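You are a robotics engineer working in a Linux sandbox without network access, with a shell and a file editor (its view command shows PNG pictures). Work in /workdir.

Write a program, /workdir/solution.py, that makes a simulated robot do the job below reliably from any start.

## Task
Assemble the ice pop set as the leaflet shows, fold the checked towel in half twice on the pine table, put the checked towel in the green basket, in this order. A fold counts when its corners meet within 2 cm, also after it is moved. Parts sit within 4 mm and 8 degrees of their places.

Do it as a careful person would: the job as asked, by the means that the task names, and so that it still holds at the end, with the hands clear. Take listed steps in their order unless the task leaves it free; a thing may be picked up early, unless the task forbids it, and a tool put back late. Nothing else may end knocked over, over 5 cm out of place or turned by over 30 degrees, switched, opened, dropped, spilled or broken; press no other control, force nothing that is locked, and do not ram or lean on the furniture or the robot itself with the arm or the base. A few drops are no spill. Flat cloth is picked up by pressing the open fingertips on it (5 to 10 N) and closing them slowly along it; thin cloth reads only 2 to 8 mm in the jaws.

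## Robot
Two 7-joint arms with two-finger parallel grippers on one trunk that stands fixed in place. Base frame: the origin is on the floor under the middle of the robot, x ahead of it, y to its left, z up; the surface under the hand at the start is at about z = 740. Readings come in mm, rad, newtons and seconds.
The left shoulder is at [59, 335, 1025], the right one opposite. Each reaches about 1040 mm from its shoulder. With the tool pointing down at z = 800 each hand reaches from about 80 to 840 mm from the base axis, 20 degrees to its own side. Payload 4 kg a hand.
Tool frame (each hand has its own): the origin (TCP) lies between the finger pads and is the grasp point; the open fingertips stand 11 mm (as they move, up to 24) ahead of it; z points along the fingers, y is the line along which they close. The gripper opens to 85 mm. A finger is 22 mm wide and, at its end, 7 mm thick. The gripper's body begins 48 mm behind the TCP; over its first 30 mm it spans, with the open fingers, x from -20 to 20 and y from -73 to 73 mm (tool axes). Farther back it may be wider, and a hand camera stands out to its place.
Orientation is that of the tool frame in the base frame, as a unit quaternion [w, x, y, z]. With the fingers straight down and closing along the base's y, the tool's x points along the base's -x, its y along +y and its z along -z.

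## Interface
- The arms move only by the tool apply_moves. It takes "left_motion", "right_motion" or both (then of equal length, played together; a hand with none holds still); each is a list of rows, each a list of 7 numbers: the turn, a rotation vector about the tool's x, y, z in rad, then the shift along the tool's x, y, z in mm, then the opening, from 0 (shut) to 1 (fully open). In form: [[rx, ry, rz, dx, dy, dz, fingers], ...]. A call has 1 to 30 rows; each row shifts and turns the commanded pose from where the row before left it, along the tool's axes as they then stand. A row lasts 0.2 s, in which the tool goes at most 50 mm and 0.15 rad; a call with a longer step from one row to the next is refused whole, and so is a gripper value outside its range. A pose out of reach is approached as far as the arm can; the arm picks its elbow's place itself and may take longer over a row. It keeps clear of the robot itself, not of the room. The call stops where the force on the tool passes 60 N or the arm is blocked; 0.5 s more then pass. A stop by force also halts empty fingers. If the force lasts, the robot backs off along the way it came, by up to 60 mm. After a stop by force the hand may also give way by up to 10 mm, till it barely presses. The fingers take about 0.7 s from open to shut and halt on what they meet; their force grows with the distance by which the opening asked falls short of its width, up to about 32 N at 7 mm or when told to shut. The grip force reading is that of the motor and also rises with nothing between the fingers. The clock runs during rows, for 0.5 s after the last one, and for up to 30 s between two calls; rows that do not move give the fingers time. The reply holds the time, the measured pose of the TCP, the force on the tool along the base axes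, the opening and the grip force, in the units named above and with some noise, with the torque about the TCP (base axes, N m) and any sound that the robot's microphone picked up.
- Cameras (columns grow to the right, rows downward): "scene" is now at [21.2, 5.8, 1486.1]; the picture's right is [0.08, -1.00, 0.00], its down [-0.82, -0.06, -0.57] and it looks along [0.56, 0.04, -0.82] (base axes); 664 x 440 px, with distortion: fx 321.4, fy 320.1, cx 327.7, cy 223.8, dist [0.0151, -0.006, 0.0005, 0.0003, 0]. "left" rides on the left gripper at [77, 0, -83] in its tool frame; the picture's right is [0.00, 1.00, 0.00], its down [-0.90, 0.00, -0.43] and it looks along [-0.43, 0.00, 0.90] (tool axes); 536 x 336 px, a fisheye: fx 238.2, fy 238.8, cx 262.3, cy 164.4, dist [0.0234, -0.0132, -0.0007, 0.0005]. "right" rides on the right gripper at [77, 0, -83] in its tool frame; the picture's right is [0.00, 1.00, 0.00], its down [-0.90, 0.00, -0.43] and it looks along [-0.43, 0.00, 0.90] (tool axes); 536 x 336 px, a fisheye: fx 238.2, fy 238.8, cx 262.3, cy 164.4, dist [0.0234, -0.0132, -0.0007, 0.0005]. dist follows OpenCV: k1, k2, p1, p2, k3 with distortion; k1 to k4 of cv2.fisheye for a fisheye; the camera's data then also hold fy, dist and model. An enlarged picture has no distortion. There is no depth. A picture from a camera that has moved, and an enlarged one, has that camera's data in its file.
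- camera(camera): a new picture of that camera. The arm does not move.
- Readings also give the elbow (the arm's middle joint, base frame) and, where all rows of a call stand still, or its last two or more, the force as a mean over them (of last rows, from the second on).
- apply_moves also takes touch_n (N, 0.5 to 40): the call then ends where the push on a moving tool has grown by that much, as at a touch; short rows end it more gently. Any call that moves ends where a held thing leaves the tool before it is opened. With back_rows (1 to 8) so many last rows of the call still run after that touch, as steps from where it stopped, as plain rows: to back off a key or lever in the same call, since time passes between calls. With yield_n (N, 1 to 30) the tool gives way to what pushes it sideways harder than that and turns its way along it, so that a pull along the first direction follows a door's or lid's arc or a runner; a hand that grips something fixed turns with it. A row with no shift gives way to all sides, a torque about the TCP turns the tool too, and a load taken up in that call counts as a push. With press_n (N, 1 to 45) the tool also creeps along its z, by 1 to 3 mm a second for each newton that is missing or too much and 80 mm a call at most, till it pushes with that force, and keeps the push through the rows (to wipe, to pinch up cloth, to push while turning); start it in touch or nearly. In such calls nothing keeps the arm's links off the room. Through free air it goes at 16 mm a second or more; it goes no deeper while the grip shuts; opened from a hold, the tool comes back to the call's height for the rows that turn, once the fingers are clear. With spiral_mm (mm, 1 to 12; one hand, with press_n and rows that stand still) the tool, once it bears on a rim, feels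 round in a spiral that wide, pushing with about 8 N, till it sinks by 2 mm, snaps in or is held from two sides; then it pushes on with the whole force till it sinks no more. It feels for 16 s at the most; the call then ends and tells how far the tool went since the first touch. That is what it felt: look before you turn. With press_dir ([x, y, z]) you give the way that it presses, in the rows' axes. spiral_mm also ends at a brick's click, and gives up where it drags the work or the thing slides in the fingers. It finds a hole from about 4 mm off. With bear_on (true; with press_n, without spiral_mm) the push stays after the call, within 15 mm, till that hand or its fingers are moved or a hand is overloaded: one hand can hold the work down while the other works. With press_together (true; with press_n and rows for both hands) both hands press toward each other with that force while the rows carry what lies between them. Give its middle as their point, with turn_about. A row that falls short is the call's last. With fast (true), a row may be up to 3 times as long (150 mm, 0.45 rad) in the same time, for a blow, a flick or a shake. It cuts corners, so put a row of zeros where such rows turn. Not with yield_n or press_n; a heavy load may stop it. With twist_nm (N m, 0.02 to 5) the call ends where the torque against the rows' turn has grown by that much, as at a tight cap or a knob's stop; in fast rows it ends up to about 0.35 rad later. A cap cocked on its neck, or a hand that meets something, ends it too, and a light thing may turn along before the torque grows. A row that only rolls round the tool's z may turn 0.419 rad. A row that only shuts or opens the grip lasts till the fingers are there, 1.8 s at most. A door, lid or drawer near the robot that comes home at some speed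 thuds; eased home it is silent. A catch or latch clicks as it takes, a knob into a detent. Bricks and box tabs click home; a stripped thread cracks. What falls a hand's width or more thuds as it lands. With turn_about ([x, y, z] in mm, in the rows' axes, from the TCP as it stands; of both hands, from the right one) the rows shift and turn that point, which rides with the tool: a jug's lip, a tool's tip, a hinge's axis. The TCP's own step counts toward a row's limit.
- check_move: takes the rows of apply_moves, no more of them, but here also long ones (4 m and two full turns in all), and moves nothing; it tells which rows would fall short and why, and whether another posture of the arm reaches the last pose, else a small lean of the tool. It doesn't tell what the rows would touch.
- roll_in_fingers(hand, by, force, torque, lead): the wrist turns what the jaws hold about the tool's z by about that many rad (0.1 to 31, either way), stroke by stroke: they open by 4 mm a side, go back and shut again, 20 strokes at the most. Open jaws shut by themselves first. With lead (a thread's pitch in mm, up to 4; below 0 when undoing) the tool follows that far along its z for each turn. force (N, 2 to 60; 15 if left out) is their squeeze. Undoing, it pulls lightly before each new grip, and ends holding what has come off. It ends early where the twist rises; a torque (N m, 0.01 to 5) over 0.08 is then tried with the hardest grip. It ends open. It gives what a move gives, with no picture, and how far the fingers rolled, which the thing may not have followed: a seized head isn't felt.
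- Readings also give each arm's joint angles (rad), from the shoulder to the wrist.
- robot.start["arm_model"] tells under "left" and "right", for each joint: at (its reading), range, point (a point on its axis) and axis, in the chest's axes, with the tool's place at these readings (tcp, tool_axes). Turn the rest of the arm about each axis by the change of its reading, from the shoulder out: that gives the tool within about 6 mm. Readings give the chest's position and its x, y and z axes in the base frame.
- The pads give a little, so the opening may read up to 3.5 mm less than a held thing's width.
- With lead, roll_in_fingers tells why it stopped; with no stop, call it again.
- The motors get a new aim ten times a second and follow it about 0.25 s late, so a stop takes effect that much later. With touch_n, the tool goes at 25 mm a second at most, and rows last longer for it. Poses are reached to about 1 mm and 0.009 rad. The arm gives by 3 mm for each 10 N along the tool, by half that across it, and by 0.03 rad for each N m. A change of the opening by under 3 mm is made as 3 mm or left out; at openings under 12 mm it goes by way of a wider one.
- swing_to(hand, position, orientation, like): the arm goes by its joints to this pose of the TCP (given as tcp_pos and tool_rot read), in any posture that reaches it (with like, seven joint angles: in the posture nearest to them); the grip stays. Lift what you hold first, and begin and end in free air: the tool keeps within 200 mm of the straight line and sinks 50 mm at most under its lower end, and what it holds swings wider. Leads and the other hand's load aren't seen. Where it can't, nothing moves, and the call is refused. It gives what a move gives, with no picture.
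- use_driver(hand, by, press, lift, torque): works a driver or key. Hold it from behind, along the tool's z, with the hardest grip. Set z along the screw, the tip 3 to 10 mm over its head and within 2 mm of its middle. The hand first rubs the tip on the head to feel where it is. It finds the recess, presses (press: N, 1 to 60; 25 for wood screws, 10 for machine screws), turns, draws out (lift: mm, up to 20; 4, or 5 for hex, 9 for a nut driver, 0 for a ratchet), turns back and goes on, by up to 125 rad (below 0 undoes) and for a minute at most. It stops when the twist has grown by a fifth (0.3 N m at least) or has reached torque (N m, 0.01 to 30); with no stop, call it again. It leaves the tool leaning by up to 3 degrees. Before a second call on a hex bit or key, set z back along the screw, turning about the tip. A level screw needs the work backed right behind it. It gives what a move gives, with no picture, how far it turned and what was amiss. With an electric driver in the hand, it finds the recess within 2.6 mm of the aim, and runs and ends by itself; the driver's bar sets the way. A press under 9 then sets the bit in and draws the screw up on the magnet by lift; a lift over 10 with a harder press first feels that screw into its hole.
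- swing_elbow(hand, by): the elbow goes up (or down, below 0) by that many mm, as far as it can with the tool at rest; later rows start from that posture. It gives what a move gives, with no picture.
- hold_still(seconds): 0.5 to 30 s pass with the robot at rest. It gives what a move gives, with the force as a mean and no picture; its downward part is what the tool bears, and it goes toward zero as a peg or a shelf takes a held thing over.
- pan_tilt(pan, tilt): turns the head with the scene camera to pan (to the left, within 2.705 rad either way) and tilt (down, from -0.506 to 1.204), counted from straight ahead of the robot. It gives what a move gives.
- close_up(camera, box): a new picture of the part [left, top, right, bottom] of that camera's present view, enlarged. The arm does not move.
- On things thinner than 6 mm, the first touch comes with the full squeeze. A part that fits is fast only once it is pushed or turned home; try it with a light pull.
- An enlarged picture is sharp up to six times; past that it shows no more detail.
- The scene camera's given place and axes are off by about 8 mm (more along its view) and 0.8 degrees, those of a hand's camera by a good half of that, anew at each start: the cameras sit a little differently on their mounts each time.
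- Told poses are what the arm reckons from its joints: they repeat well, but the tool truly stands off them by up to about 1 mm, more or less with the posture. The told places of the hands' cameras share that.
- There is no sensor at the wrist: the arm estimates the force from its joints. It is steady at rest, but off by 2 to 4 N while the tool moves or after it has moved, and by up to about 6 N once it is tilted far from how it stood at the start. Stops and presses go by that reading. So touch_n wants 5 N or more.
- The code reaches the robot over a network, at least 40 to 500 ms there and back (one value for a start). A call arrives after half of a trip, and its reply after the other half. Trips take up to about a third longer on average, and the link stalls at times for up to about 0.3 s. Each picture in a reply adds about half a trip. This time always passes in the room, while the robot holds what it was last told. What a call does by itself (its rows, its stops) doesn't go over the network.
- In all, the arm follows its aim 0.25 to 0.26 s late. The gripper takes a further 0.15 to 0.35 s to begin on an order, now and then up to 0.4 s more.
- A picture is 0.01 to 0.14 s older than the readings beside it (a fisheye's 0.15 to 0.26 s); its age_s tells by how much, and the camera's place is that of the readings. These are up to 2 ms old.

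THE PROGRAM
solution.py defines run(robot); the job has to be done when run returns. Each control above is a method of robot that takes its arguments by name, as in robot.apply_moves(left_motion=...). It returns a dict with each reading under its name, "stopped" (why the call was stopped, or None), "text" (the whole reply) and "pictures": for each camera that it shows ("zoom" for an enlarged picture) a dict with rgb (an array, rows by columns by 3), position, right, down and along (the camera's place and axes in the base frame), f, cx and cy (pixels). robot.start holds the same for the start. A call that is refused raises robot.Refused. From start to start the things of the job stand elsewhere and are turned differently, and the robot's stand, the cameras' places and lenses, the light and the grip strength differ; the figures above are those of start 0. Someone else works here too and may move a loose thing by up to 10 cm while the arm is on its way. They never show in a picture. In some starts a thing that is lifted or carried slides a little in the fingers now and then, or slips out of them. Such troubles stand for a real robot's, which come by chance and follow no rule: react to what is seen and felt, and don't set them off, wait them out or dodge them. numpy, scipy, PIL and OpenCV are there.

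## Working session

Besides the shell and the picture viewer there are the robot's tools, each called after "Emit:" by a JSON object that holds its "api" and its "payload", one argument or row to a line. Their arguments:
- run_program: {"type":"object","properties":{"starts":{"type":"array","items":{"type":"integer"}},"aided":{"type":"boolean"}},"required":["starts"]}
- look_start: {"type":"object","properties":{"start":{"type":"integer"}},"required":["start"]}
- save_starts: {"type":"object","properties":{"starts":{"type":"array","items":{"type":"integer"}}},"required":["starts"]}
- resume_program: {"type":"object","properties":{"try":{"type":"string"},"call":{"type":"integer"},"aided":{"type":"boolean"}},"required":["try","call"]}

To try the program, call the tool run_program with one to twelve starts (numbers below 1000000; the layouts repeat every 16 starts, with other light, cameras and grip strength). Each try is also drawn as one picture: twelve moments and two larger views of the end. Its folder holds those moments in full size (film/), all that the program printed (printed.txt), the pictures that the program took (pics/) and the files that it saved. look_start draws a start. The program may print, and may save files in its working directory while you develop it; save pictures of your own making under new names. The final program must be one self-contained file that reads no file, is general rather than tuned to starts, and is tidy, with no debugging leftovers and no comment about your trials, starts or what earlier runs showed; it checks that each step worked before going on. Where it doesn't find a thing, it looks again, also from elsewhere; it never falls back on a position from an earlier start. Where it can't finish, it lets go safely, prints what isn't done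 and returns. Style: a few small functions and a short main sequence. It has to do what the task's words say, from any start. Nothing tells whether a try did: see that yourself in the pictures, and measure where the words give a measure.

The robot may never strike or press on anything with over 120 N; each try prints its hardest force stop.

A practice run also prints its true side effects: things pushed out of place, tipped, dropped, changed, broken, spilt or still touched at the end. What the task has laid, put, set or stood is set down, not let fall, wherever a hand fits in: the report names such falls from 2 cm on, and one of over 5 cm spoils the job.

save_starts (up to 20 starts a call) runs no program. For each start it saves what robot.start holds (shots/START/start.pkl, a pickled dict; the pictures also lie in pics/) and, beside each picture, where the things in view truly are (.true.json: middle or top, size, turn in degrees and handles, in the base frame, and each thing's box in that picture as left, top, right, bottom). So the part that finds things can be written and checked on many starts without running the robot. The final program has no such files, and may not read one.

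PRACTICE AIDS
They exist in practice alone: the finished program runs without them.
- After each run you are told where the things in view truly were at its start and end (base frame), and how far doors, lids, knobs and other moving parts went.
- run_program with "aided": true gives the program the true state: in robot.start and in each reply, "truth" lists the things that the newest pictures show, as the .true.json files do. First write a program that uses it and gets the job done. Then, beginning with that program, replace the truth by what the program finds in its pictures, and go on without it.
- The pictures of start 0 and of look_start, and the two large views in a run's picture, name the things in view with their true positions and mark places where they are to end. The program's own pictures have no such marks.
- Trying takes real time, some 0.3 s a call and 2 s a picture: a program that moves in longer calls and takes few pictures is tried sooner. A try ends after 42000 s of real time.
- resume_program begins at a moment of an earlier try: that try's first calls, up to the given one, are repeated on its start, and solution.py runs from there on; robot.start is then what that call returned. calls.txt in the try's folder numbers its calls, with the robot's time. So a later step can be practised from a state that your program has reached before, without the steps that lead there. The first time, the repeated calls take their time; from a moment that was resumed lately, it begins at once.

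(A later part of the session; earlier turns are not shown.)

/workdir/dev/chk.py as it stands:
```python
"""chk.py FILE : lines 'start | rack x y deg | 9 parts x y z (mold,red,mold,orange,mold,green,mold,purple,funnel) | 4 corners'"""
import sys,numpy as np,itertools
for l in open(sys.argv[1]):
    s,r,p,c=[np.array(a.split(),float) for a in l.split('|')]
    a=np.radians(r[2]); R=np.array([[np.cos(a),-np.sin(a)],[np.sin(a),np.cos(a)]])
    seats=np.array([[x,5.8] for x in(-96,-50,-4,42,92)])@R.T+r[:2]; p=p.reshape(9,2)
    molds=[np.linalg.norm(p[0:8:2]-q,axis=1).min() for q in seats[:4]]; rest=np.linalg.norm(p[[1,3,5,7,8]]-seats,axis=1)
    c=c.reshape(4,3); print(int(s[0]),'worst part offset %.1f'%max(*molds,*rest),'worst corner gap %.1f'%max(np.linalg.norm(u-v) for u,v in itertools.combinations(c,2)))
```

View /workdir/pics/m.png

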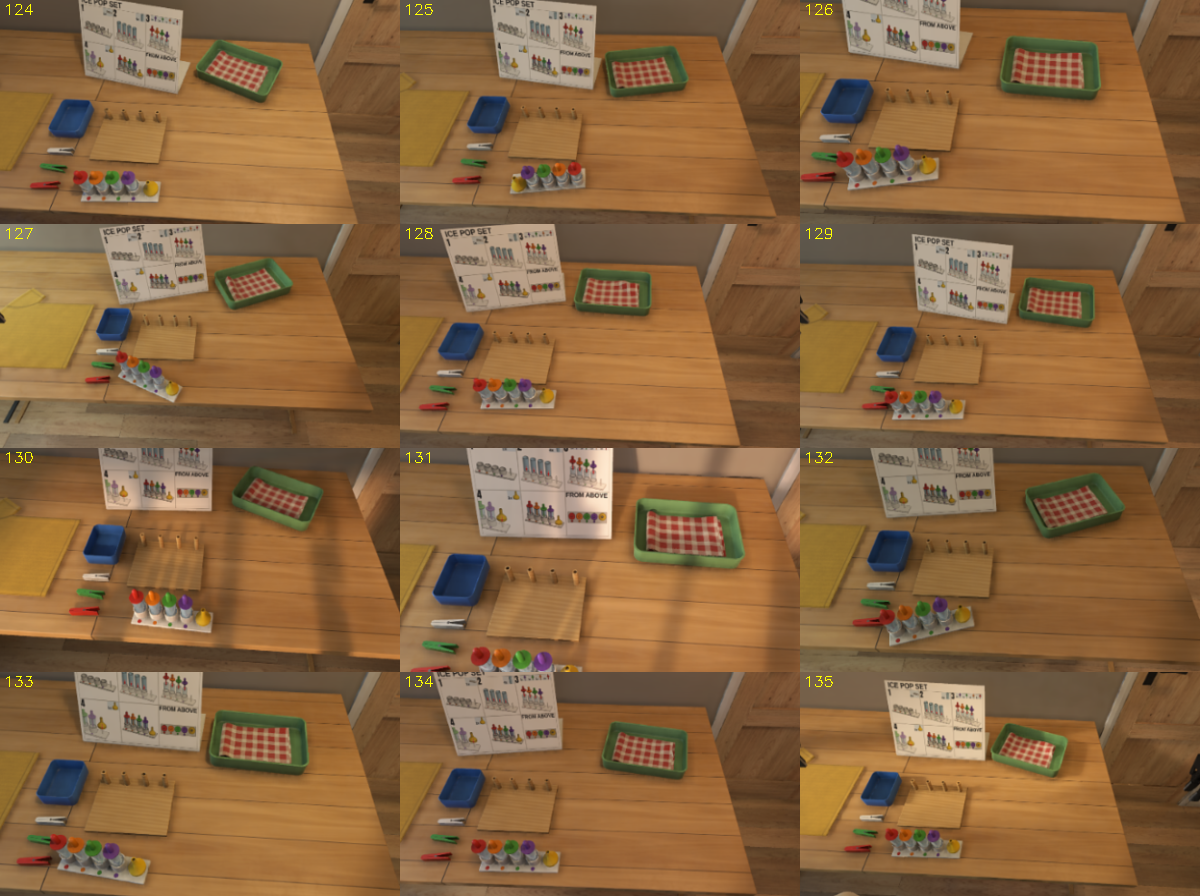

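Emit:
{"api": "run_program", "payload": {
  "starts": [136,137,138,139,140,141,142,143,144,145,146,147],
  "aided": false
}}

```text
start 136: the program ran to its end; ended at 519 s after 397 calls; force stops 0; side effects: none; picture: runs/023_start136/film.png
truly, at the start (base frame, mm): ice pop rack middle [378.0, 357.0, 765.0], turned -85.0 degrees; ice pop mold middle [556.0, 310.0, 790.0], turned -139.0 degrees; red pop stick middle [602.0, 394.0, 769.0], turned -108.0 degrees; ice pop mold middle [476.0, 444.0, 790.0], turned -90.0 degrees; orange pop stick middle [628.0, 479.0, 769.0], turned -132.0 degrees; ice pop mold middle [616.0, 106.0, 757.0], turned -171.0 degrees; green pop stick middle [690.0, 337.0, 784.0], turned 155.0 degrees; ice pop mold middle [602.0, 210.0, 756.0], turned 180.0 degrees; purple pop stick middle [515.0, 216.0, 784.0], turned -177.0 degrees; small yellow funnel middle [481.0, 367.0, 776.0], turned 29.0 degrees; checked towel middle [478.0, -110.0, 741.0], its own corners [[332.0, 141.0, 741.0], [316.0, -349.0, 744.0], [623.0, -364.0, 741.0], [646.0, 129.0, 741.0]], 97% lying open; pine table top [710.0, 555.0, 740.0], turned 90.0 degrees; towel basket top [809.0, -71.0, 744.0], turned -84.0 degrees; white clothespin middle [480.0, 595.0, 748.0], turned -87.0 degrees; green clothespin middle [420.0, 595.0, 748.0], turned -95.0 degrees; blue tub middle [605.0, 595.0, 762.0], turned -90.0 degrees
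truly, at the end (base frame, mm): ice pop rack middle [378.0, 359.0, 765.0], turned -85.0 degrees; ice pop mold middle [384.0, 365.0, 788.0], turned -135.0 degrees; red pop stick middle [377.0, 455.0, 818.0], turned 28.0 degrees; ice pop mold middle [388.0, 319.0, 788.0], turned -87.0 degrees; orange pop stick middle [380.0, 410.0, 818.0], turned 35.0 degrees; ice pop mold middle [377.0, 456.0, 788.0], turned -117.0 degrees; green pop stick middle [383.0, 365.0, 818.0], turned 154.0 degrees; ice pop mold middle [380.0, 411.0, 788.0], turned -168.0 degrees; purple pop stick middle [387.0, 319.0, 818.0], turned 180.0 degrees; small yellow funnel middle [391.0, 268.0, 774.0], turned -108.0 degrees; checked towel middle [813.0, -66.0, 747.0], its own corners [[750.0, -194.0, 745.0], [748.0, -186.0, 752.0], [755.0, -194.0, 747.0], [750.0, -190.0, 747.0]], 26% lying open; pine table top [710.0, 555.0, 740.0], turned 90.0 degrees; towel basket top [809.0, -71.0, 744.0], turned -84.0 degrees; red clothespin middle [360.0, 595.0, 748.0], turned -84.0 degrees; green clothespin middle [420.0, 595.0, 748.0], turned -95.0 degrees; white clothespin middle [480.0, 595.0, 748.0], turned -87.0 degrees
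The set is assembled and the folded towel lies in the basket.

start 137: the program ran to its end; ended at 1018 s after 691 calls; force stops 0; side effects: none; picture: runs/023_start137/film.png
truly, at the start (base frame, mm): ice pop rack middle [297.0, 289.0, 765.0], turned -93.0 degrees; ice pop mold middle [418.0, 170.0, 790.0], turned 134.0 degrees; red pop stick middle [632.0, 144.0, 784.0], turned -145.0 degrees; ice pop mold middle [392.0, 111.0, 780.0], turned -79.0 degrees; orange pop stick middle [709.0, 358.0, 763.0], turned 111.0 degrees; ice pop mold middle [420.0, 368.0, 790.0], turned 171.0 degrees; green pop stick middle [509.0, 204.0, 769.0], turned 36.0 degrees; ice pop mold middle [648.0, 231.0, 780.0], turned 115.0 degrees; purple pop stick middle [599.0, 354.0, 763.0], turned 109.0 degrees; small yellow funnel middle [412.0, 256.0, 776.0], turned 52.0 degrees; checked towel middle [429.0, -188.0, 741.0], its own corners [[254.0, 44.0, 741.0], [296.0, -444.0, 744.0], [603.0, -423.0, 741.0], [568.0, 69.0, 741.0]], 98% lying open; pine table top [660.0, 455.0, 740.0], turned 90.0 degrees; towel basket top [768.0, -128.0, 744.0], turned -71.0 degrees; blue tub middle [555.0, 495.0, 762.0], turned -90.0 degrees; drying board middle [493.0, 279.0, 771.0], turned -89.0 degrees; white clothespin middle [430.0, 495.0, 748.0], turned -87.0 degrees
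truly, at the end (base frame, mm): ice pop rack middle [301.0, 291.0, 765.0], turned -92.0 degrees; ice pop mold middle [305.0, 249.0, 788.0], turned 72.0 degrees; red pop stick middle [310.0, 388.0, 818.0], turned -177.0 degrees; ice pop mold middle [310.0, 387.0, 788.0], turned -74.0 degrees; orange pop stick middle [309.0, 342.0, 818.0], turned 52.0 degrees; ice pop mold middle [307.0, 295.0, 788.0], turned 170.0 degrees; green pop stick middle [307.0, 296.0, 818.0], turned 178.0 degrees; ice pop mold middle [309.0, 342.0, 788.0], turned 92.0 degrees; purple pop stick middle [305.0, 249.0, 818.0], turned -132.0 degrees; small yellow funnel middle [303.0, 199.0, 774.0], turned 124.0 degrees; checked towel middle [766.0, -119.0, 747.0], its own corners [[737.0, -256.0, 745.0], [731.0, -254.0, 752.0], [738.0, -260.0, 746.0], [733.0, -253.0, 746.0]], 26% lying open; pine table top [660.0, 455.0, 740.0], turned 90.0 degrees; towel basket top [768.0, -128.0, 744.0], turned -71.0 degrees; green clothespin middle [370.0, 495.0, 748.0], turned -95.0 degrees; white clothespin middle [430.0, 495.0, 748.0], turned -87.0 degrees; red clothespin middle [310.0, 495.0, 748.0], turned -84.0 degrees
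Looking again: the orange part is no longer there
Looking again: the part would not go in
Looking again: the left hand was stopped (stopped in row 16 (left hand): the held thing left the tool; the commanded pose is now the measured one)
Looking again: the left hand was stopped (stopped in row 19 (left hand): the held thing left the tool; the commanded pose is now the measured one)
Looking again: the funnel part is no longer there
The set is assembled and the folded towel lies in the basket.

start 138: the program ran to its end; ended at 682 s after 398 calls; force stops 0; side effects: none; picture: runs/023_start138/film.png
truly, at the start (base frame, mm): ice pop rack middle [363.0, 212.0, 765.0], turned -85.0 degrees; ice pop mold middle [482.0, 318.0, 790.0], turned -55.0 degrees; red pop stick middle [651.0, 99.0, 784.0], turned -171.0 degrees; ice pop mold middle [613.0, 37.0, 780.0], turned -177.0 degrees; orange pop stick middle [668.0, 353.0, 784.0], turned 172.0 degrees; ice pop mold middle [531.0, 64.0, 780.0], turned 122.0 degrees; green pop stick middle [461.0, 90.0, 784.0], turned -20.0 degrees; ice pop mold middle [473.0, 259.0, 790.0], turned -159.0 degrees; purple pop stick middle [687.0, 185.0, 784.0], turned 173.0 degrees; small yellow funnel middle [572.0, 160.0, 776.0], turned 64.0 degrees; checked towel middle [475.0, -230.0, 741.0], its own corners [[341.0, 28.0, 741.0], [302.0, -461.0, 745.0], [608.0, -490.0, 741.0], [655.0, 0.0, 741.0]], 98% lying open; pine table top [710.0, 405.0, 740.0], turned 90.0 degrees; towel basket top [804.0, -199.0, 744.0], turned -85.0 degrees; drying board middle [550.0, 220.0, 771.0], turned -90.0 degrees; white clothespin middle [480.0, 445.0, 748.0], turned -87.0 degrees; blue tub middle [605.0, 445.0,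 762.0], turned -90.0 degrees
truly, at the end (base frame, mm): ice pop rack middle [363.0, 213.0, 765.0], turned -85.0 degrees; ice pop mold middle [365.0, 264.0, 788.0], turned -51.0 degrees; red pop stick middle [361.0, 310.0, 818.0], turned -167.0 degrees; ice pop mold middle [372.0, 172.0, 788.0], turned 180.0 degrees; orange pop stick middle [365.0, 264.0, 818.0], turned 176.0 degrees; ice pop mold middle [368.0, 218.0, 788.0], turned 125.0 degrees; green pop stick middle [368.0, 217.0, 818.0], turned -15.0 degrees; ice pop mold middle [361.0, 310.0, 788.0], turned -154.0 degrees; purple pop stick middle [372.0, 171.0, 818.0], turned 162.0 degrees; small yellow funnel middle [378.0, 122.0, 774.0], turned -78.0 degrees; checked towel middle [806.0, -196.0, 748.0], its own corners [[746.0, -324.0, 745.0], [740.0, -315.0, 754.0], [747.0, -325.0, 746.0], [742.0, -319.0, 746.0]], 26% lying open; pine table top [710.0, 405.0, 740.0], turned 90.0 degrees; towel basket top [804.0, -199.0, 744.0], turned -85.0 degrees; red clothespin middle [360.0, 445.0, 748.0], turned -84.0 degrees; green clothespin middle [420.0, 445.0, 748.0], turned -95.0 degrees; white clothespin middle [480.0, 445.0, 748.0], turned -87.0 degrees
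The set is assembled and the folded towel lies in the basket.

start 139: the program ran to its end; ended at 762 s after 455 calls; force stops 0; side effects: none; picture: runs/023_start139/film.png
truly, at the start (base frame, mm): ice pop rack middle [276.0, 319.0, 765.0], turned -93.0 degrees; ice pop mold middle [463.0, 409.0, 790.0], turned -123.0 degrees; red pop stick middle [587.0, 152.0, 784.0], turned 134.0 degrees; ice pop mold middle [386.0, 354.0, 790.0], turned 24.0 degrees; orange pop stick middle [389.0, 417.0, 769.0], turned 170.0 degrees; ice pop mold middle [602.0, 317.0, 780.0], turned -52.0 degrees; green pop stick middle [547.0, 243.0, 759.0], turned 85.0 degrees; ice pop mold middle [466.0, 174.0, 780.0], turned -125.0 degrees; purple pop stick middle [565.0, 393.0, 784.0], turned -128.0 degrees; small yellow funnel middle [382.0, 258.0, 776.0], turned -90.0 degrees; checked towel middle [381.0, -118.0, 741.0], its own corners [[219.0, 124.0, 741.0], [234.0, -366.0, 745.0], [541.0, -363.0, 741.0], [534.0, 131.0, 741.0]], 98% lying open; pine table top [610.0, 505.0, 740.0], turned 90.0 degrees; towel basket top [709.0, -132.0, 744.0], turned -81.0 degrees; drying board middle [450.0, 320.0, 771.0], turned -90.0 degrees; blue tub middle [505.0, 545.0, 762.0], turned -90.0 degrees; white clothespin middle [380.0, 545.0, 748.0], turned -87.0 degrees
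truly, at the end (base frame, mm): ice pop rack middle [276.0, 320.0, 765.0], turned -93.0 degrees; ice pop mold middle [283.0, 324.0, 788.0], turned -128.0 degrees; red pop stick middle [289.0, 416.0, 818.0], turned 108.0 degrees; ice pop mold middle [280.0, 279.0, 788.0], turned -33.0 degrees; orange pop stick middle [285.0, 371.0, 818.0], turned -7.0 degrees; ice pop mold middle [286.0, 371.0, 788.0], turned -122.0 degrees; green pop stick middle [284.0, 325.0, 818.0], turned 139.0 degrees; ice pop mold middle [289.0, 416.0, 788.0], turned -108.0 degrees; purple pop stick middle [281.0, 279.0, 818.0], turned 175.0 degrees; small yellow funnel middle [278.0, 228.0, 774.0], turned 173.0 degrees; checked towel middle [712.0, -125.0, 748.0], its own corners [[658.0, -253.0, 745.0], [662.0, -252.0, 753.0], [668.0, -260.0, 748.0], [656.0, -252.0, 746.0]], 26% lying open; pine table top [610.0, 505.0, 740.0], turned 90.0 degrees; towel basket top [709.0, -132.0, 744.0], turned -81.0 degrees; white clothespin middle [380.0, 545.0, 748.0], turned -87.0 degrees; green clothespin middle [320.0, 545.0, 748.0], turned -95.0 degrees; blue tub middle [505.0, 545.0, 762.0], turned -90.0 degrees
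Looking again: the left hand was stopped (stopped in row 4 (left hand): the held thing left the tool; the commanded pose is now the measured one)
Looking again: the left hand was stopped (stopped in row 13 (left hand): the held thing left the tool; the commanded pose is now the measured one)
The set is assembled and the folded towel lies in the basket.

start 140: the program ran to its end; ended at 558 s after 394 calls; force stops 0; side effects: none; picture: runs/023_start140/film.png
truly, at the start (base frame, mm): ice pop rack middle [306.0, 298.0, 765.0], turned -88.0 degrees; ice pop mold middle [421.0, 338.0, 790.0], turned 21.0 degrees; red pop stick middle [572.0, 289.0, 798.0], turned -90.0 degrees; ice pop mold middle [489.0, 431.0, 790.0], turned 101.0 degrees; orange pop stick middle [498.0, 290.0, 769.0], turned -154.0 degrees; ice pop mold middle [550.0, 207.0, 790.0], turned -163.0 degrees; green pop stick middle [634.0, 385.0, 784.0], turned -127.0 degrees; ice pop mold middle [366.0, 400.0, 773.0], turned -75.0 degrees; purple pop stick middle [628.0, 254.0, 784.0], turned -78.0 degrees; small yellow funnel middle [396.0, 208.0, 772.0], turned 78.0 degrees; checked towel middle [421.0, -100.0, 741.0], its own corners [[259.0, 141.0, 741.0], [275.0, -349.0, 744.0], [582.0, -344.0, 741.0], [573.0, 149.0, 741.0]], 98% lying open; pine table top [660.0, 505.0, 740.0], turned 90.0 degrees; towel basket top [847.0, -78.0, 744.0], turned -114.0 degrees; drying board middle [500.0, 320.0, 771.0], turned -90.0 degrees; blue tub middle [555.0, 545.0, 762.0], turned -90.0 degrees; white clothespin middle [430.0, 545.0, 748.0], turned -87.0 degrees
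truly, at the end (base frame, mm): ice pop rack middle [306.0, 299.0, 765.0], turned -88.0 degrees; ice pop mold middle [313.0, 258.0, 788.0], turned -37.0 degrees; red pop stick middle [308.0, 396.0, 818.0], turned -126.0 degrees; ice pop mold middle [310.0, 350.0, 788.0], turned 102.0 degrees; orange pop stick middle [310.0, 350.0, 818.0], turned -3.0 degrees; ice pop mold middle [312.0, 305.0, 788.0], turned -93.0 degrees; green pop stick middle [312.0, 304.0, 818.0], turned -178.0 degrees; ice pop mold middle [308.0, 397.0, 788.0], turned 6.0 degrees; purple pop stick middle [313.0, 259.0, 818.0], turned -130.0 degrees; small yellow funnel middle [315.0, 208.0, 774.0], turned 41.0 degrees; checked towel middle [855.0, -71.0, 747.0], its own corners [[736.0, -150.0, 745.0], [739.0, -141.0, 752.0], [742.0, -153.0, 747.0], [738.0, -146.0, 747.0]], 27% lying open; pine table top [660.0, 505.0, 740.0], turned 90.0 degrees; towel basket top [847.0, -78.0, 744.0], turned -114.0 degrees; green clothespin middle [370.0, 545.0, 748.0], turned -95.0 degrees; white clothespin middle [430.0, 545.0, 748.0], turned -87.0 degrees; red clothespin middle [310.0, 545.0, 748.0], turned -84.0 degrees
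The set is assembled and the folded towel lies in the basket.

start 141: the program ran to its end; ended at 628 s after 454 calls; force stops 0; side effects: none; picture: runs/023_start141/film.png
truly, at the start (base frame, mm): ice pop rack middle [319.0, 228.0, 765.0], turned 97.0 degrees; ice pop mold middle [636.0, 154.0, 780.0], turned -162.0 degrees; red pop stick middle [470.0, 138.0, 784.0], turned 71.0 degrees; ice pop mold middle [434.0, 212.0, 790.0], turned 114.0 degrees; orange pop stick middle [641.0, 259.0, 784.0], turned -93.0 degrees; ice pop mold middle [567.0, 417.0, 781.0], turned -3.0 degrees; green pop stick middle [418.0, 389.0, 759.0], turned 161.0 degrees; ice pop mold middle [415.0, 76.0, 757.0], turned 88.0 degrees; purple pop stick middle [612.0, 322.0, 784.0], turned 63.0 degrees; small yellow funnel middle [414.0, 286.0, 776.0], turned -45.0 degrees; checked towel middle [425.0, -176.0, 741.0], its own corners [[252.0, 57.0, 741.0], [291.0, -431.0, 744.0], [597.0, -412.0, 741.0], [566.0, 80.0, 741.0]], 98% lying open; pine table top [660.0, 455.0, 740.0], turned 90.0 degrees; towel basket top [801.0, -102.0, 744.0], turned -80.0 degrees; drying board middle [489.0, 265.0, 771.0], turned -91.0 degrees; white clothespin middle [430.0, 495.0, 748.0], turned -87.0 degrees; blue tub middle [555.0, 495.0, 762.0], turned -90.0 degrees
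truly, at the end (base frame, mm): ice pop rack middle [319.0, 228.0, 765.0], turned 97.0 degrees; ice pop mold middle [324.0, 132.0, 788.0], turned -163.0 degrees; red pop stick middle [324.0, 132.0, 818.0], turned 70.0 degrees; ice pop mold middle [319.0, 178.0, 788.0], turned 157.0 degrees; orange pop stick middle [319.0, 177.0, 818.0], turned -87.0 degrees; ice pop mold middle [313.0, 223.0, 788.0], turned 154.0 degrees; green pop stick middle [314.0, 223.0, 818.0], turned -23.0 degrees; ice pop mold middle [308.0, 269.0, 788.0], turned 104.0 degrees; purple pop stick middle [308.0, 269.0, 818.0], turned -15.0 degrees; small yellow funnel middle [302.0, 318.0, 774.0], turned -39.0 degrees; checked towel middle [803.0, -99.0, 748.0], its own corners [[755.0, -231.0, 745.0], [749.0, -225.0, 753.0], [757.0, -234.0, 749.0], [750.0, -227.0, 746.0]], 26% lying open; pine table top [660.0, 455.0, 740.0], turned 90.0 degrees; towel basket top [801.0, -103.0, 744.0], turned -80.0 degrees; green clothespin middle [370.0, 495.0, 748.0], turned -95.0 degrees; white clothespin middle [430.0, 495.0, 748.0], turned -87.0 degrees; red clothespin middle [310.0, 495.0, 748.0], turned -84.0 degrees
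Looking again: the left hand was stopped (stopped in row 5 (left hand): the held thing left the tool; the commanded pose is now the measured one)
Looking again: the left hand was stopped (stopped in row 5 (left hand): the held thing left the tool; the commanded pose is now the measured one)
The set is assembled and the folded towel lies in the basket.

start 142: the program ran to its end; ended at 575 s after 397 calls; force stops 0; side effects: none; picture: runs/023_start142/film.png
truly, at the start (base frame, mm): ice pop rack middle [382.0, 342.0, 765.0], turned -80.0 degrees; ice pop mold middle [495.0, 436.0, 790.0], turned 50.0 degrees; red pop stick middle [548.0, 308.0, 769.0], turned 157.0 degrees; ice pop mold middle [736.0, 290.0, 780.0], turned 147.0 degrees; orange pop stick middle [691.0, 430.0, 784.0], turned -84.0 degrees; ice pop mold middle [489.0, 345.0, 790.0], turned 76.0 degrees; green pop stick middle [679.0, 215.0, 784.0], turned 169.0 degrees; ice pop mold middle [540.0, 166.0, 780.0], turned -55.0 degrees; purple pop stick middle [616.0, 428.0, 798.0], turned -5.0 degrees; small yellow funnel middle [482.0, 258.0, 776.0], turned -90.0 degrees; checked towel middle [482.0, -157.0, 741.0], its own corners [[343.0, 98.0, 741.0], [314.0, -391.0, 744.0], [620.0, -415.0, 741.0], [657.0, 77.0, 741.0]], 98% lying open; pine table top [710.0, 505.0, 740.0], turned 90.0 degrees; towel basket top [779.0, -96.0, 744.0], turned -94.0 degrees; white clothespin middle [480.0, 545.0, 748.0], turned -87.0 degrees; green clothespin middle [420.0, 545.0, 748.0], turned -95.0 degrees; drying board middle [550.0, 320.0, 771.0], turned -90.0 degrees
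truly, at the end (base frame, mm): ice pop rack middle [382.0, 342.0, 765.0], turned -80.0 degrees; ice pop mold middle [379.0, 393.0, 788.0], turned 60.0 degrees; red pop stick middle [371.0, 439.0, 818.0], turned 44.0 degrees; ice pop mold middle [371.0, 439.0, 788.0], turned 74.0 degrees; orange pop stick middle [379.0, 393.0, 818.0], turned -82.0 degrees; ice pop mold middle [388.0, 348.0, 788.0], turned 86.0 degrees; green pop stick middle [387.0, 348.0, 818.0], turned 177.0 degrees; ice pop mold middle [396.0, 303.0, 788.0], turned -53.0 degrees; purple pop stick middle [395.0, 302.0, 818.0], turned -3.0 degrees; small yellow funnel middle [404.0, 253.0, 774.0], turned 159.0 degrees; checked towel middle [784.0, -94.0, 747.0], its own corners [[703.0, -209.0, 745.0], [697.0, -201.0, 752.0], [703.0, -210.0, 747.0], [700.0, -203.0, 746.0]], 26% lying open; pine table top [710.0, 505.0, 740.0], turned 90.0 degrees; towel basket top [779.0, -97.0, 744.0], turned -94.0 degrees; red clothespin middle [360.0, 545.0, 748.0], turned -84.0 degrees; green clothespin middle [420.0, 545.0, 748.0], turned -95.0 degrees; white clothespin middle [480.0, 545.0, 748.0], turned -87.0 degrees
The set is assembled and the folded towel lies in the basket.

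start 143: the program ran to its end; ended at 640 s after 447 calls; force stops 0; side effects: none; picture: runs/023_start143/film.png
truly, at the start (base frame, mm): ice pop rack middle [414.0, 251.0, 765.0], turned -112.0 degrees; ice pop mold middle [690.0, 59.0, 780.0], turned 100.0 degrees; red pop stick middle [538.0, 172.0, 769.0], turned 100.0 degrees; ice pop mold middle [745.0, 177.0, 780.0], turned -146.0 degrees; orange pop stick middle [656.0, 140.0, 769.0], turned 176.0 degrees; ice pop mold middle [599.0, 159.0, 790.0], turned -134.0 degrees; green pop stick middle [586.0, 84.0, 784.0], turned -149.0 degrees; ice pop mold middle [467.0, 67.0, 780.0], turned -4.0 degrees; purple pop stick middle [736.0, 350.0, 784.0], turned 109.0 degrees; small yellow funnel middle [540.0, 291.0, 776.0], turned -47.0 degrees; checked towel middle [511.0, -223.0, 741.0], its own corners [[355.0, 22.0, 741.0], [359.0, -468.0, 744.0], [666.0, -471.0, 741.0], [669.0, 22.0, 741.0]], 96% lying open; pine table top [760.0, 405.0, 740.0], turned 90.0 degrees; towel basket top [929.0, -152.0, 744.0], turned -67.0 degrees; green clothespin middle [470.0, 445.0, 748.0], turned -95.0 degrees; red clothespin middle [410.0, 445.0, 748.0], turned -84.0 degrees; drying board middle [600.0, 220.0, 771.0], turned -90.0 degrees
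truly, at the end (base frame, mm): ice pop rack middle [414.0, 252.0, 765.0], turned -112.0 degrees; ice pop mold middle [457.0, 340.0, 788.0], turned 128.0 degrees; red pop stick middle [456.0, 340.0, 818.0], turned 16.0 degrees; ice pop mold middle [439.0, 298.0, 788.0], turned -116.0 degrees; orange pop stick middle [438.0, 298.0, 818.0], turned 122.0 degrees; ice pop mold middle [422.0, 255.0, 788.0], turned -135.0 degrees; green pop stick middle [421.0, 254.0, 818.0], turned -149.0 degrees; ice pop mold middle [404.0, 212.0, 788.0], turned -4.0 degrees; purple pop stick middle [404.0, 212.0, 818.0], turned 101.0 degrees; small yellow funnel middle [385.0, 165.0, 774.0], turned 177.0 degrees; checked towel middle [932.0, -151.0, 747.0], its own corners [[918.0, -292.0, 745.0], [914.0, -287.0, 753.0], [920.0, -291.0, 747.0], [915.0, -290.0, 746.0]], 27% lying open; pine table top [760.0, 405.0, 740.0], turned 90.0 degrees; towel basket top [929.0, -152.0, 744.0], turned -67.0 degrees; red clothespin middle [410.0, 445.0, 748.0], turned -84.0 degrees; green clothespin middle [470.0, 445.0, 748.0], turned -95.0 degrees; white clothespin middle [530.0, 445.0, 748.0], turned -87.0 degrees
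Looking again: the left hand was stopped (stopped in row 5 (left hand): the held thing left the tool; the commanded pose is now the measured one)
The set is assembled and the folded towel lies in the basket.

start 144: the program ran to its end; ended at 593 s after 403 calls; force stops 0; side effects: none; picture: runs/023_start144/film.png
truly, at the start (base frame, mm): ice pop rack middle [349.0, 328.0, 765.0], turned -87.0 degrees; ice pop mold middle [440.0, 379.0, 790.0], turned 166.0 degrees; red pop stick middle [599.0, 382.0, 784.0], turned -156.0 degrees; ice pop mold middle [541.0, 518.0, 781.0], turned 151.0 degrees; orange pop stick middle [619.0, 504.0, 784.0], turned -91.0 degrees; ice pop mold middle [565.0, 309.0, 790.0], turned -104.0 degrees; green pop stick middle [642.0, 214.0, 784.0], turned 94.0 degrees; ice pop mold middle [572.0, 192.0, 756.0], turned 174.0 degrees; purple pop stick middle [404.0, 508.0, 784.0], turned -136.0 degrees; small yellow funnel middle [485.0, 279.0, 776.0], turned -14.0 degrees; checked towel middle [419.0, -76.0, 741.0], its own corners [[246.0, 157.0, 741.0], [285.0, -331.0, 744.0], [591.0, -312.0, 741.0], [560.0, 180.0, 741.0]], 98% lying open; pine table top [660.0, 555.0, 740.0], turned 90.0 degrees; towel basket top [848.0, 31.0, 744.0], turned -93.0 degrees; white clothespin middle [430.0, 595.0, 748.0], turned -87.0 degrees; blue tub middle [555.0, 595.0, 762.0], turned -90.0 degrees; green clothespin middle [370.0, 595.0, 748.0], turned -95.0 degrees
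truly, at the end (base frame, mm): ice pop rack middle [349.0, 328.0, 765.0], turned -87.0 degrees; ice pop mold middle [357.0, 287.0, 788.0], turned 131.0 degrees; red pop stick middle [351.0, 425.0, 818.0], turned -102.0 degrees; ice pop mold middle [351.0, 424.0, 788.0], turned -73.0 degrees; orange pop stick middle [353.0, 379.0, 818.0], turned -111.0 degrees; ice pop mold middle [354.0, 333.0, 788.0], turned -110.0 degrees; green pop stick middle [355.0, 333.0, 818.0], turned 44.0 degrees; ice pop mold middle [353.0, 379.0, 788.0], turned 112.0 degrees; purple pop stick middle [356.0, 288.0, 818.0], turned -134.0 degrees; small yellow funnel middle [360.0, 237.0, 774.0], turned 32.0 degrees; checked towel middle [854.0, 39.0, 748.0], its own corners [[775.0, -76.0, 745.0], [768.0, -69.0, 752.0], [773.0, -79.0, 746.0], [770.0, -70.0, 746.0]], 26% lying open; pine table top [660.0, 555.0, 740.0], turned 90.0 degrees; towel basket top [848.0, 31.0, 744.0], turned -93.0 degrees; green clothespin middle [370.0, 595.0, 748.0], turned -95.0 degrees; white clothespin middle [430.0, 595.0, 748.0], turned -87.0 degrees; red clothespin middle [310.0, 595.0, 748.0], turned -84.0 degrees
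The set is assembled and the folded towel lies in the basket.

start 145: the program ran to its end; ended at 470 s after 394 calls; force stops 0; side effects: none; picture: runs/023_start145/film.png
truly, at the start (base frame, mm): ice pop rack middle [307.0, 303.0, 765.0], turned -87.0 degrees; ice pop mold middle [440.0, 407.0, 780.0], turned -75.0 degrees; red pop stick middle [627.0, 205.0, 784.0], turned 101.0 degrees; ice pop mold middle [498.0, 361.0, 790.0], turned 28.0 degrees; orange pop stick middle [438.0, 292.0, 769.0], turned -46.0 degrees; ice pop mold middle [558.0, 265.0, 790.0], turned -58.0 degrees; green pop stick middle [640.0, 114.0, 784.0], turned 66.0 degrees; ice pop mold middle [379.0, 116.0, 780.0], turned 138.0 degrees; purple pop stick middle [600.0, 392.0, 784.0], turned 140.0 degrees; small yellow funnel middle [550.0, 136.0, 772.0], turned 109.0 degrees; checked towel middle [417.0, -188.0, 741.0], its own corners [[248.0, 49.0, 741.0], [278.0, -441.0, 744.0], [585.0, -427.0, 741.0], [563.0, 65.0, 741.0]], 98% lying open; pine table top [660.0, 455.0, 740.0], turned 90.0 degrees; towel basket top [812.0, -161.0, 744.0], turned -98.0 degrees; blue tub middle [555.0, 495.0, 762.0], turned -90.0 degrees; drying board middle [500.0, 270.0, 771.0], turned -90.0 degrees; white clothespin middle [430.0, 495.0, 748.0], turned -87.0 degrees
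truly, at the end (base frame, mm): ice pop rack middle [307.0, 305.0, 765.0], turned -87.0 degrees; ice pop mold middle [307.0, 402.0, 788.0], turned -64.0 degrees; red pop stick middle [307.0, 402.0, 818.0], turned 74.0 degrees; ice pop mold middle [313.0, 310.0, 788.0], turned 31.0 degrees; orange pop stick middle [310.0, 356.0, 818.0], turned 15.0 degrees; ice pop mold middle [311.0, 356.0, 788.0], turned -87.0 degrees; green pop stick middle [313.0, 310.0, 818.0], turned -51.0 degrees; ice pop mold middle [316.0, 264.0, 788.0], turned 82.0 degrees; purple pop stick middle [315.0, 264.0, 818.0], turned 90.0 degrees; small yellow funnel middle [318.0, 213.0, 774.0], turned -7.0 degrees; checked towel middle [816.0, -156.0, 748.0], its own corners [[726.0, -267.0, 745.0], [724.0, -258.0, 751.0], [731.0, -269.0, 747.0], [726.0, -263.0, 746.0]], 26% lying open; pine table top [660.0, 455.0, 740.0], turned 90.0 degrees; towel basket top [812.0, -161.0, 744.0], turned -98.0 degrees; green clothespin middle [370.0, 495.0, 748.0], turned -95.0 degrees; white clothespin middle [430.0, 495.0, 748.0], turned -87.0 degrees; red clothespin middle [310.0, 495.0, 748.0], turned -84.0 degrees
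The set is assembled and the folded towel lies in the basket.

start 146: the program ran to its end; ended at 693 s after 442 calls; force stops 0; side effects: none; picture: runs/023_start146/film.png
truly, at the start (base frame, mm): ice pop rack middle [406.0, 126.0, 765.0], turned -92.0 degrees; ice pop mold middle [750.0, 244.0, 780.0], turned 81.0 degrees; red pop stick middle [552.0, 25.0, 784.0], turned -161.0 degrees; ice pop mold middle [781.0, 120.0, 780.0], turned -37.0 degrees; orange pop stick middle [730.0, 179.0, 784.0], turned 86.0 degrees; ice pop mold middle [572.0, 168.0, 790.0], turned -124.0 degrees; green pop stick middle [605.0, 90.0, 769.0], turned -130.0 degrees; ice pop mold middle [719.0, -17.0, 780.0], turned -30.0 degrees; purple pop stick middle [592.0, 237.0, 769.0], turned 83.0 degrees; small yellow funnel middle [501.0, 329.0, 766.0], turned -177.0 degrees; checked towel middle [524.0, -266.0, 741.0], its own corners [[373.0, -18.0, 741.0], [367.0, -508.0, 744.0], [674.0, -517.0, 741.0], [688.0, -24.0, 741.0]], 99% lying open; pine table top [760.0, 355.0, 740.0], turned 90.0 degrees; towel basket top [948.0, -230.0, 744.0], turned -115.0 degrees; drying board middle [600.0, 170.0, 771.0], turned -90.0 degrees; white clothespin middle [530.0, 395.0, 748.0], turned -87.0 degrees; green clothespin middle [470.0, 395.0, 748.0], turned -95.0 degrees
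truly, at the end (base frame, mm): ice pop rack middle [406.0, 128.0, 765.0], turned -92.0 degrees; ice pop mold middle [413.0, 133.0, 788.0], turned 88.0 degrees; red pop stick middle [417.0, 225.0, 818.0], turned -160.0 degrees; ice pop mold middle [416.0, 224.0, 788.0], turned 27.0 degrees; orange pop stick middle [415.0, 179.0, 818.0], turned 120.0 degrees; ice pop mold middle [411.0, 86.0, 788.0], turned -129.0 degrees; green pop stick middle [413.0, 132.0, 818.0], turned 117.0 degrees; ice pop mold middle [415.0, 178.0, 788.0], turned 43.0 degrees; purple pop stick middle [411.0, 87.0, 818.0], turned -70.0 degrees; small yellow funnel middle [408.0, 37.0, 774.0], turned 39.0 degrees; checked towel middle [955.0, -226.0, 747.0], its own corners [[837.0, -305.0, 745.0], [837.0, -296.0, 752.0], [837.0, -303.0, 747.0], [837.0, -300.0, 746.0]], 27% lying open; pine table top [760.0, 355.0, 740.0], turned 90.0 degrees; towel basket top [948.0, -230.0, 744.0], turned -115.0 degrees; red clothespin middle [410.0, 395.0, 748.0], turned -84.0 degrees; green clothespin middle [470.0, 395.0, 748.0], turned -95.0 degrees; white clothespin middle [530.0, 395.0, 748.0], turned -87.0 degrees
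Looking again: the left hand was stopped (stopped in row 12 (left hand): the held thing left the tool; the commanded pose is now the measured one)
The set is assembled and the folded towel lies in the basket.

start 147: the program ran to its end; ended at 536 s after 396 calls; force stops 0; side effects: none; picture: runs/023_start147/film.png
truly, at the start (base frame, mm): ice pop rack middle [265.0, 203.0, 765.0], turned -91.0 degrees; ice pop mold middle [610.0, 232.0, 780.0], turned -69.0 degrees; red pop stick middle [386.0, 233.0, 769.0], turned -73.0 degrees; ice pop mold middle [460.0, 287.0, 790.0], turned 135.0 degrees; orange pop stick middle [584.0, 325.0, 784.0], turned 105.0 degrees; ice pop mold middle [378.0, 27.0, 780.0], turned 172.0 degrees; green pop stick middle [498.0, 216.0, 769.0], turned -84.0 degrees; ice pop mold middle [356.0, 365.0, 780.0], turned 13.0 degrees; purple pop stick middle [578.0, 137.0, 784.0], turned 82.0 degrees; small yellow funnel middle [371.0, 303.0, 776.0], turned -7.0 degrees; checked towel middle [376.0, -237.0, 741.0], its own corners [[225.0, 11.0, 741.0], [218.0, -479.0, 744.0], [526.0, -488.0, 741.0], [540.0, 5.0, 741.0]], 98% lying open; pine table top [610.0, 405.0, 740.0], turned 90.0 degrees; towel basket top [719.0, -199.0, 744.0], turned -92.0 degrees; drying board middle [450.0, 220.0, 771.0], turned -90.0 degrees; blue tub middle [505.0, 445.0, 762.0], turned -90.0 degrees; white clothespin middle [380.0, 445.0, 748.0], turned -87.0 degrees
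truly, at the end (base frame, mm): ice pop rack middle [265.0, 205.0, 765.0], turned -91.0 degrees; ice pop mold middle [273.0, 256.0, 788.0], turned -3.0 degrees; red pop stick middle [274.0, 301.0, 818.0], turned 9.0 degrees; ice pop mold middle [272.0, 209.0, 788.0], turned 20.0 degrees; orange pop stick middle [273.0, 256.0, 818.0], turned 51.0 degrees; ice pop mold middle [269.0, 163.0, 788.0], turned 95.0 degrees; green pop stick middle [272.0, 209.0, 818.0], turned -55.0 degrees; ice pop mold middle [274.0, 301.0, 788.0], turned -4.0 degrees; purple pop stick middle [269.0, 163.0, 818.0], turned 27.0 degrees; small yellow funnel middle [269.0, 112.0, 774.0], turned -97.0 degrees; checked towel middle [722.0, -194.0, 747.0], its own corners [[646.0, -313.0, 745.0], [645.0, -309.0, 752.0], [651.0, -316.0, 749.0], [644.0, -310.0, 746.0]], 27% lying open; pine table top [610.0, 405.0, 740.0], turned 90.0 degrees; towel basket top [719.0, -199.0, 744.0], turned -92.0 degrees; white clothespin middle [380.0, 445.0, 748.0], turned -87.0 degrees; green clothespin middle [320.0, 445.0, 748.0], turned -95.0 degrees; blue tub middle [505.0, 445.0, 762.0], turned -90.0 degrees
The set is assembled and the folded towel lies in the basket.
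```

```bash
cd /workdir && cat > dev/end023.txt <<'EOF'
136|378 359 -85|384 365 377 455 388 319 380 410 377 456 383 365 380 411 387 319 391 268|750 -194 745 748 -186 752 755 -194 747 750 -190 747
137|301 291 -92|305 249 310 388 310 387 309 342 307 295 307 296 309 342 305 249 303 199|737 -256 745 731 -254 752 738 -260 746 733 -253 746
138|363 213 -85|365 264 361 310 372 172 365 264 368 218 368 217 361 310 372 171 378 122|746 -324 745 740 -315 754 747 -325 746 742 -319 746
139|276 320 -93|283 324 289 416 280 279 285 371 286 371 284 325 289 416 281 279 278 228|658 -253 745 662 -252 753 668 -260 748 656 -252 746
140|306 299 -88|313 258 308 396 310 350 310 350 312 305 312 304 308 397 313 259 315 208|736 -150 745 739 -141 752 742 -153 747 738 -146 747
141|319 228 97|324 132 324 132 319 178 319 177 313 223 314 223 308 269 308 269 302 318|755 -231 745 749 -225 753 757 -234 749 750 -227 746
142|382 342 -80|379 393 371 439 371 439 379 393 388 348 387 348 396 303 395 302 404 253|703 -209 745 697 -201 752 703 -210 747 700 -203 746
143|414 252 -112|457 340 456 340 439 298 438 298 422 255 421 254 404 212 404 212 385 165|918 -292 745 914 -287 753 920 -291 747 915 -290 746
144|349 328 -87|357 287 351 425 351 424 353 379 354 333 355 333 353 379 356 288 360 237|775 -76 745 768 -69 752 773 -79 746 770 -70 746
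145|307 305 -87|307 402 307 402 313 310 310 356 311 356 313 310 316 264 315 264 318 213|726 -267 745 724 -258 751 731 -269 747 726 -263 746
146|406 128 -92|413 133 417 225 416 224 415 179 411 86 413 132 415 178 411 87 408 37|837 -305 745 837 -296 752 837 -303 747 837 -300 746
147|265 205 -91|273 256 274 301 272 209 273 256 269 163 272 209 274 301 269 163 269 112|646 -313 745 645 -309 752 651 -316 749 644 -310 746
EOF
python3 dev/chk.py dev/end023.txt; md5sum solution.py dev/final_022.py runs/023_start147/solution.py; grep -c "held thing left" runs/02[23]_*/printed.txt | grep -v ":0"; grep -n -i "open(\|pickle\|truth\|DBG\|debug\|trial\|TODO" solution.py; grep -n "print(" solution.py; python3 - <<'EOF'
import cv2,numpy as np,glob
T=[]
for s in range(136,148):
    a=cv2.imread(sorted(glob.glob(f'/workdir/runs/023_start{s}/film/11_*'))[0]); h,w=a.shape[:2]
    a=cv2.resize(a[int(.2*h):int(.8*h),int(.15*w):int(.8*w)],(400,240),interpolation=cv2.INTER_AREA); cv2.putText(a,str(s),(3,14),0,.5,(0,255,255),1); T.append(a)
cv2.imwrite('pics/m.png',np.vstack([np.hstack(T[i:i+3]) for i in range(0,12,3)]))
EOF
```

```text
136 worst part offset 1.8 worst corner gap 11.7
137 worst part offset 1.3 worst corner gap 11.0
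138 worst part offset 1.2 worst corner gap 14.6
139 worst part offset 2.4 worst corner gap 14.6
140 worst part offset 1.9 worst corner gap 13.3
141 worst part offset 0.9 worst corner gap 12.7
142 worst part offset 1.7 worst corner gap 12.2
143 worst part offset 2.0 worst corner gap 10.2
144 worst part offset 1.9 worst corner gap 12.7
145 worst part offset 1.2 worst corner gap 13.6
146 worst part offset 2.2 worst corner gap 11.4
147 worst part offset 1.7 worst corner gap 9.7
4b374a03f6c42e1936080ae891008c2a  solution.py
4b374a03f6c42e1936080ae891008c2a  dev/final_022.py
4b374a03f6c42e1936080ae891008c2a  runs/023_start147/solution.py
runs/022_start133/printed.txt:1
runs/022_start134/printed.txt:2
runs/023_start137/printed.txt:2
runs/023_start139/printed.txt:2
runs/023_start141/printed.txt:2
runs/023_start143/printed.txt:1
runs/023_start146/printed.txt:1
1253:            print("Looking again:", mishap)
1634:            print("Looking again:", mishap)
1663:            print(f"Not done ({reason}):", "; ".join(list(steps)[number:]))
1665:    print("The set is assembled and the folded towel lies in the basket.")
```

View /workdir/pics/m.png

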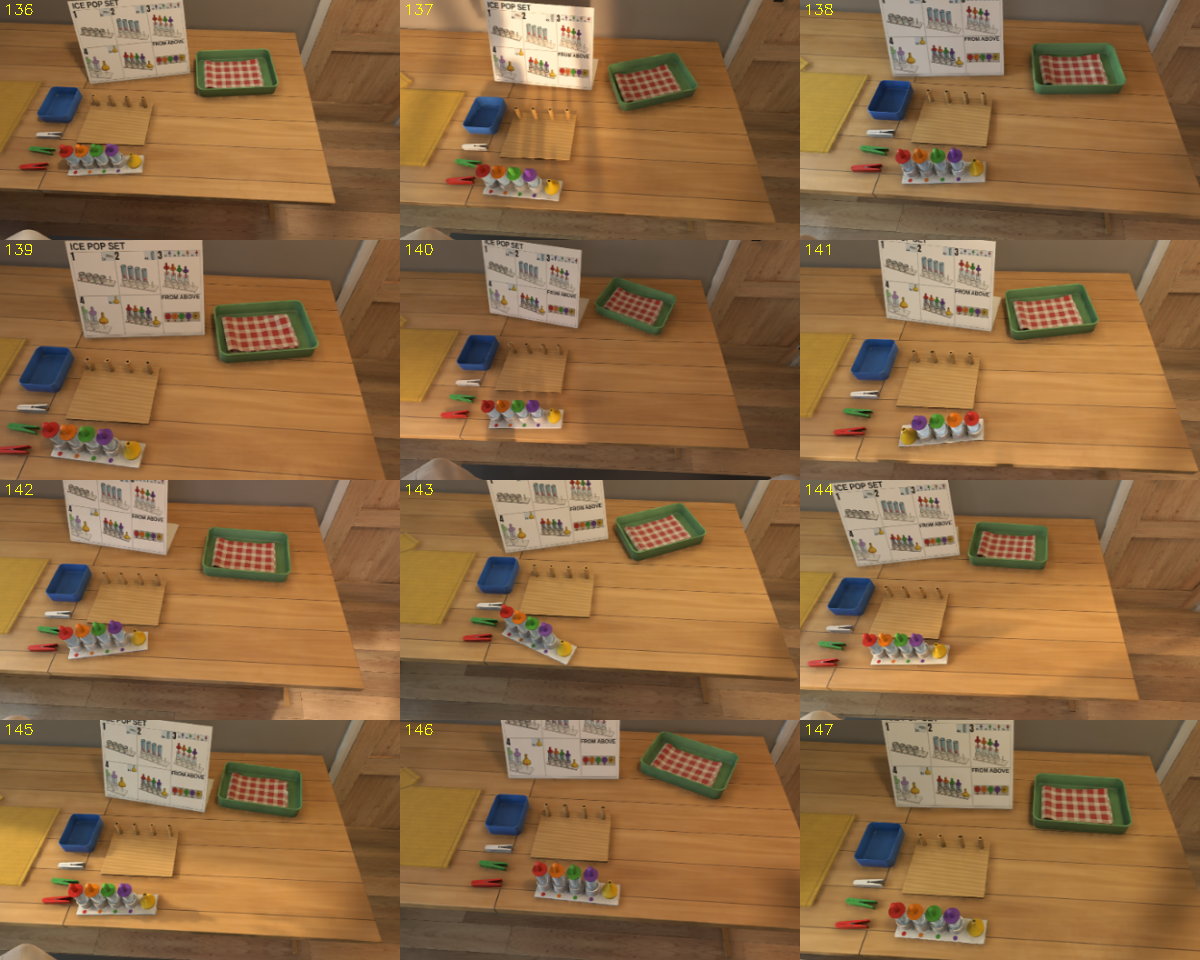

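```bash
cd /workdir && md5sum solution.py dev/final_022.py && python3 -m py_compile solution.py && echo compiled && wc -l solution.py && grep -nE "open\(|pickle|imwrite|imread|truth|np\.load|np\.save" solution.py; echo "grep rc=$?"
```

```text
4b374a03f6c42e1936080ae891008c2a  solution.py
4b374a03f6c42e1936080ae891008c2a  dev/final_022.py
compiled
1665 solution.py
grep rc=1
```

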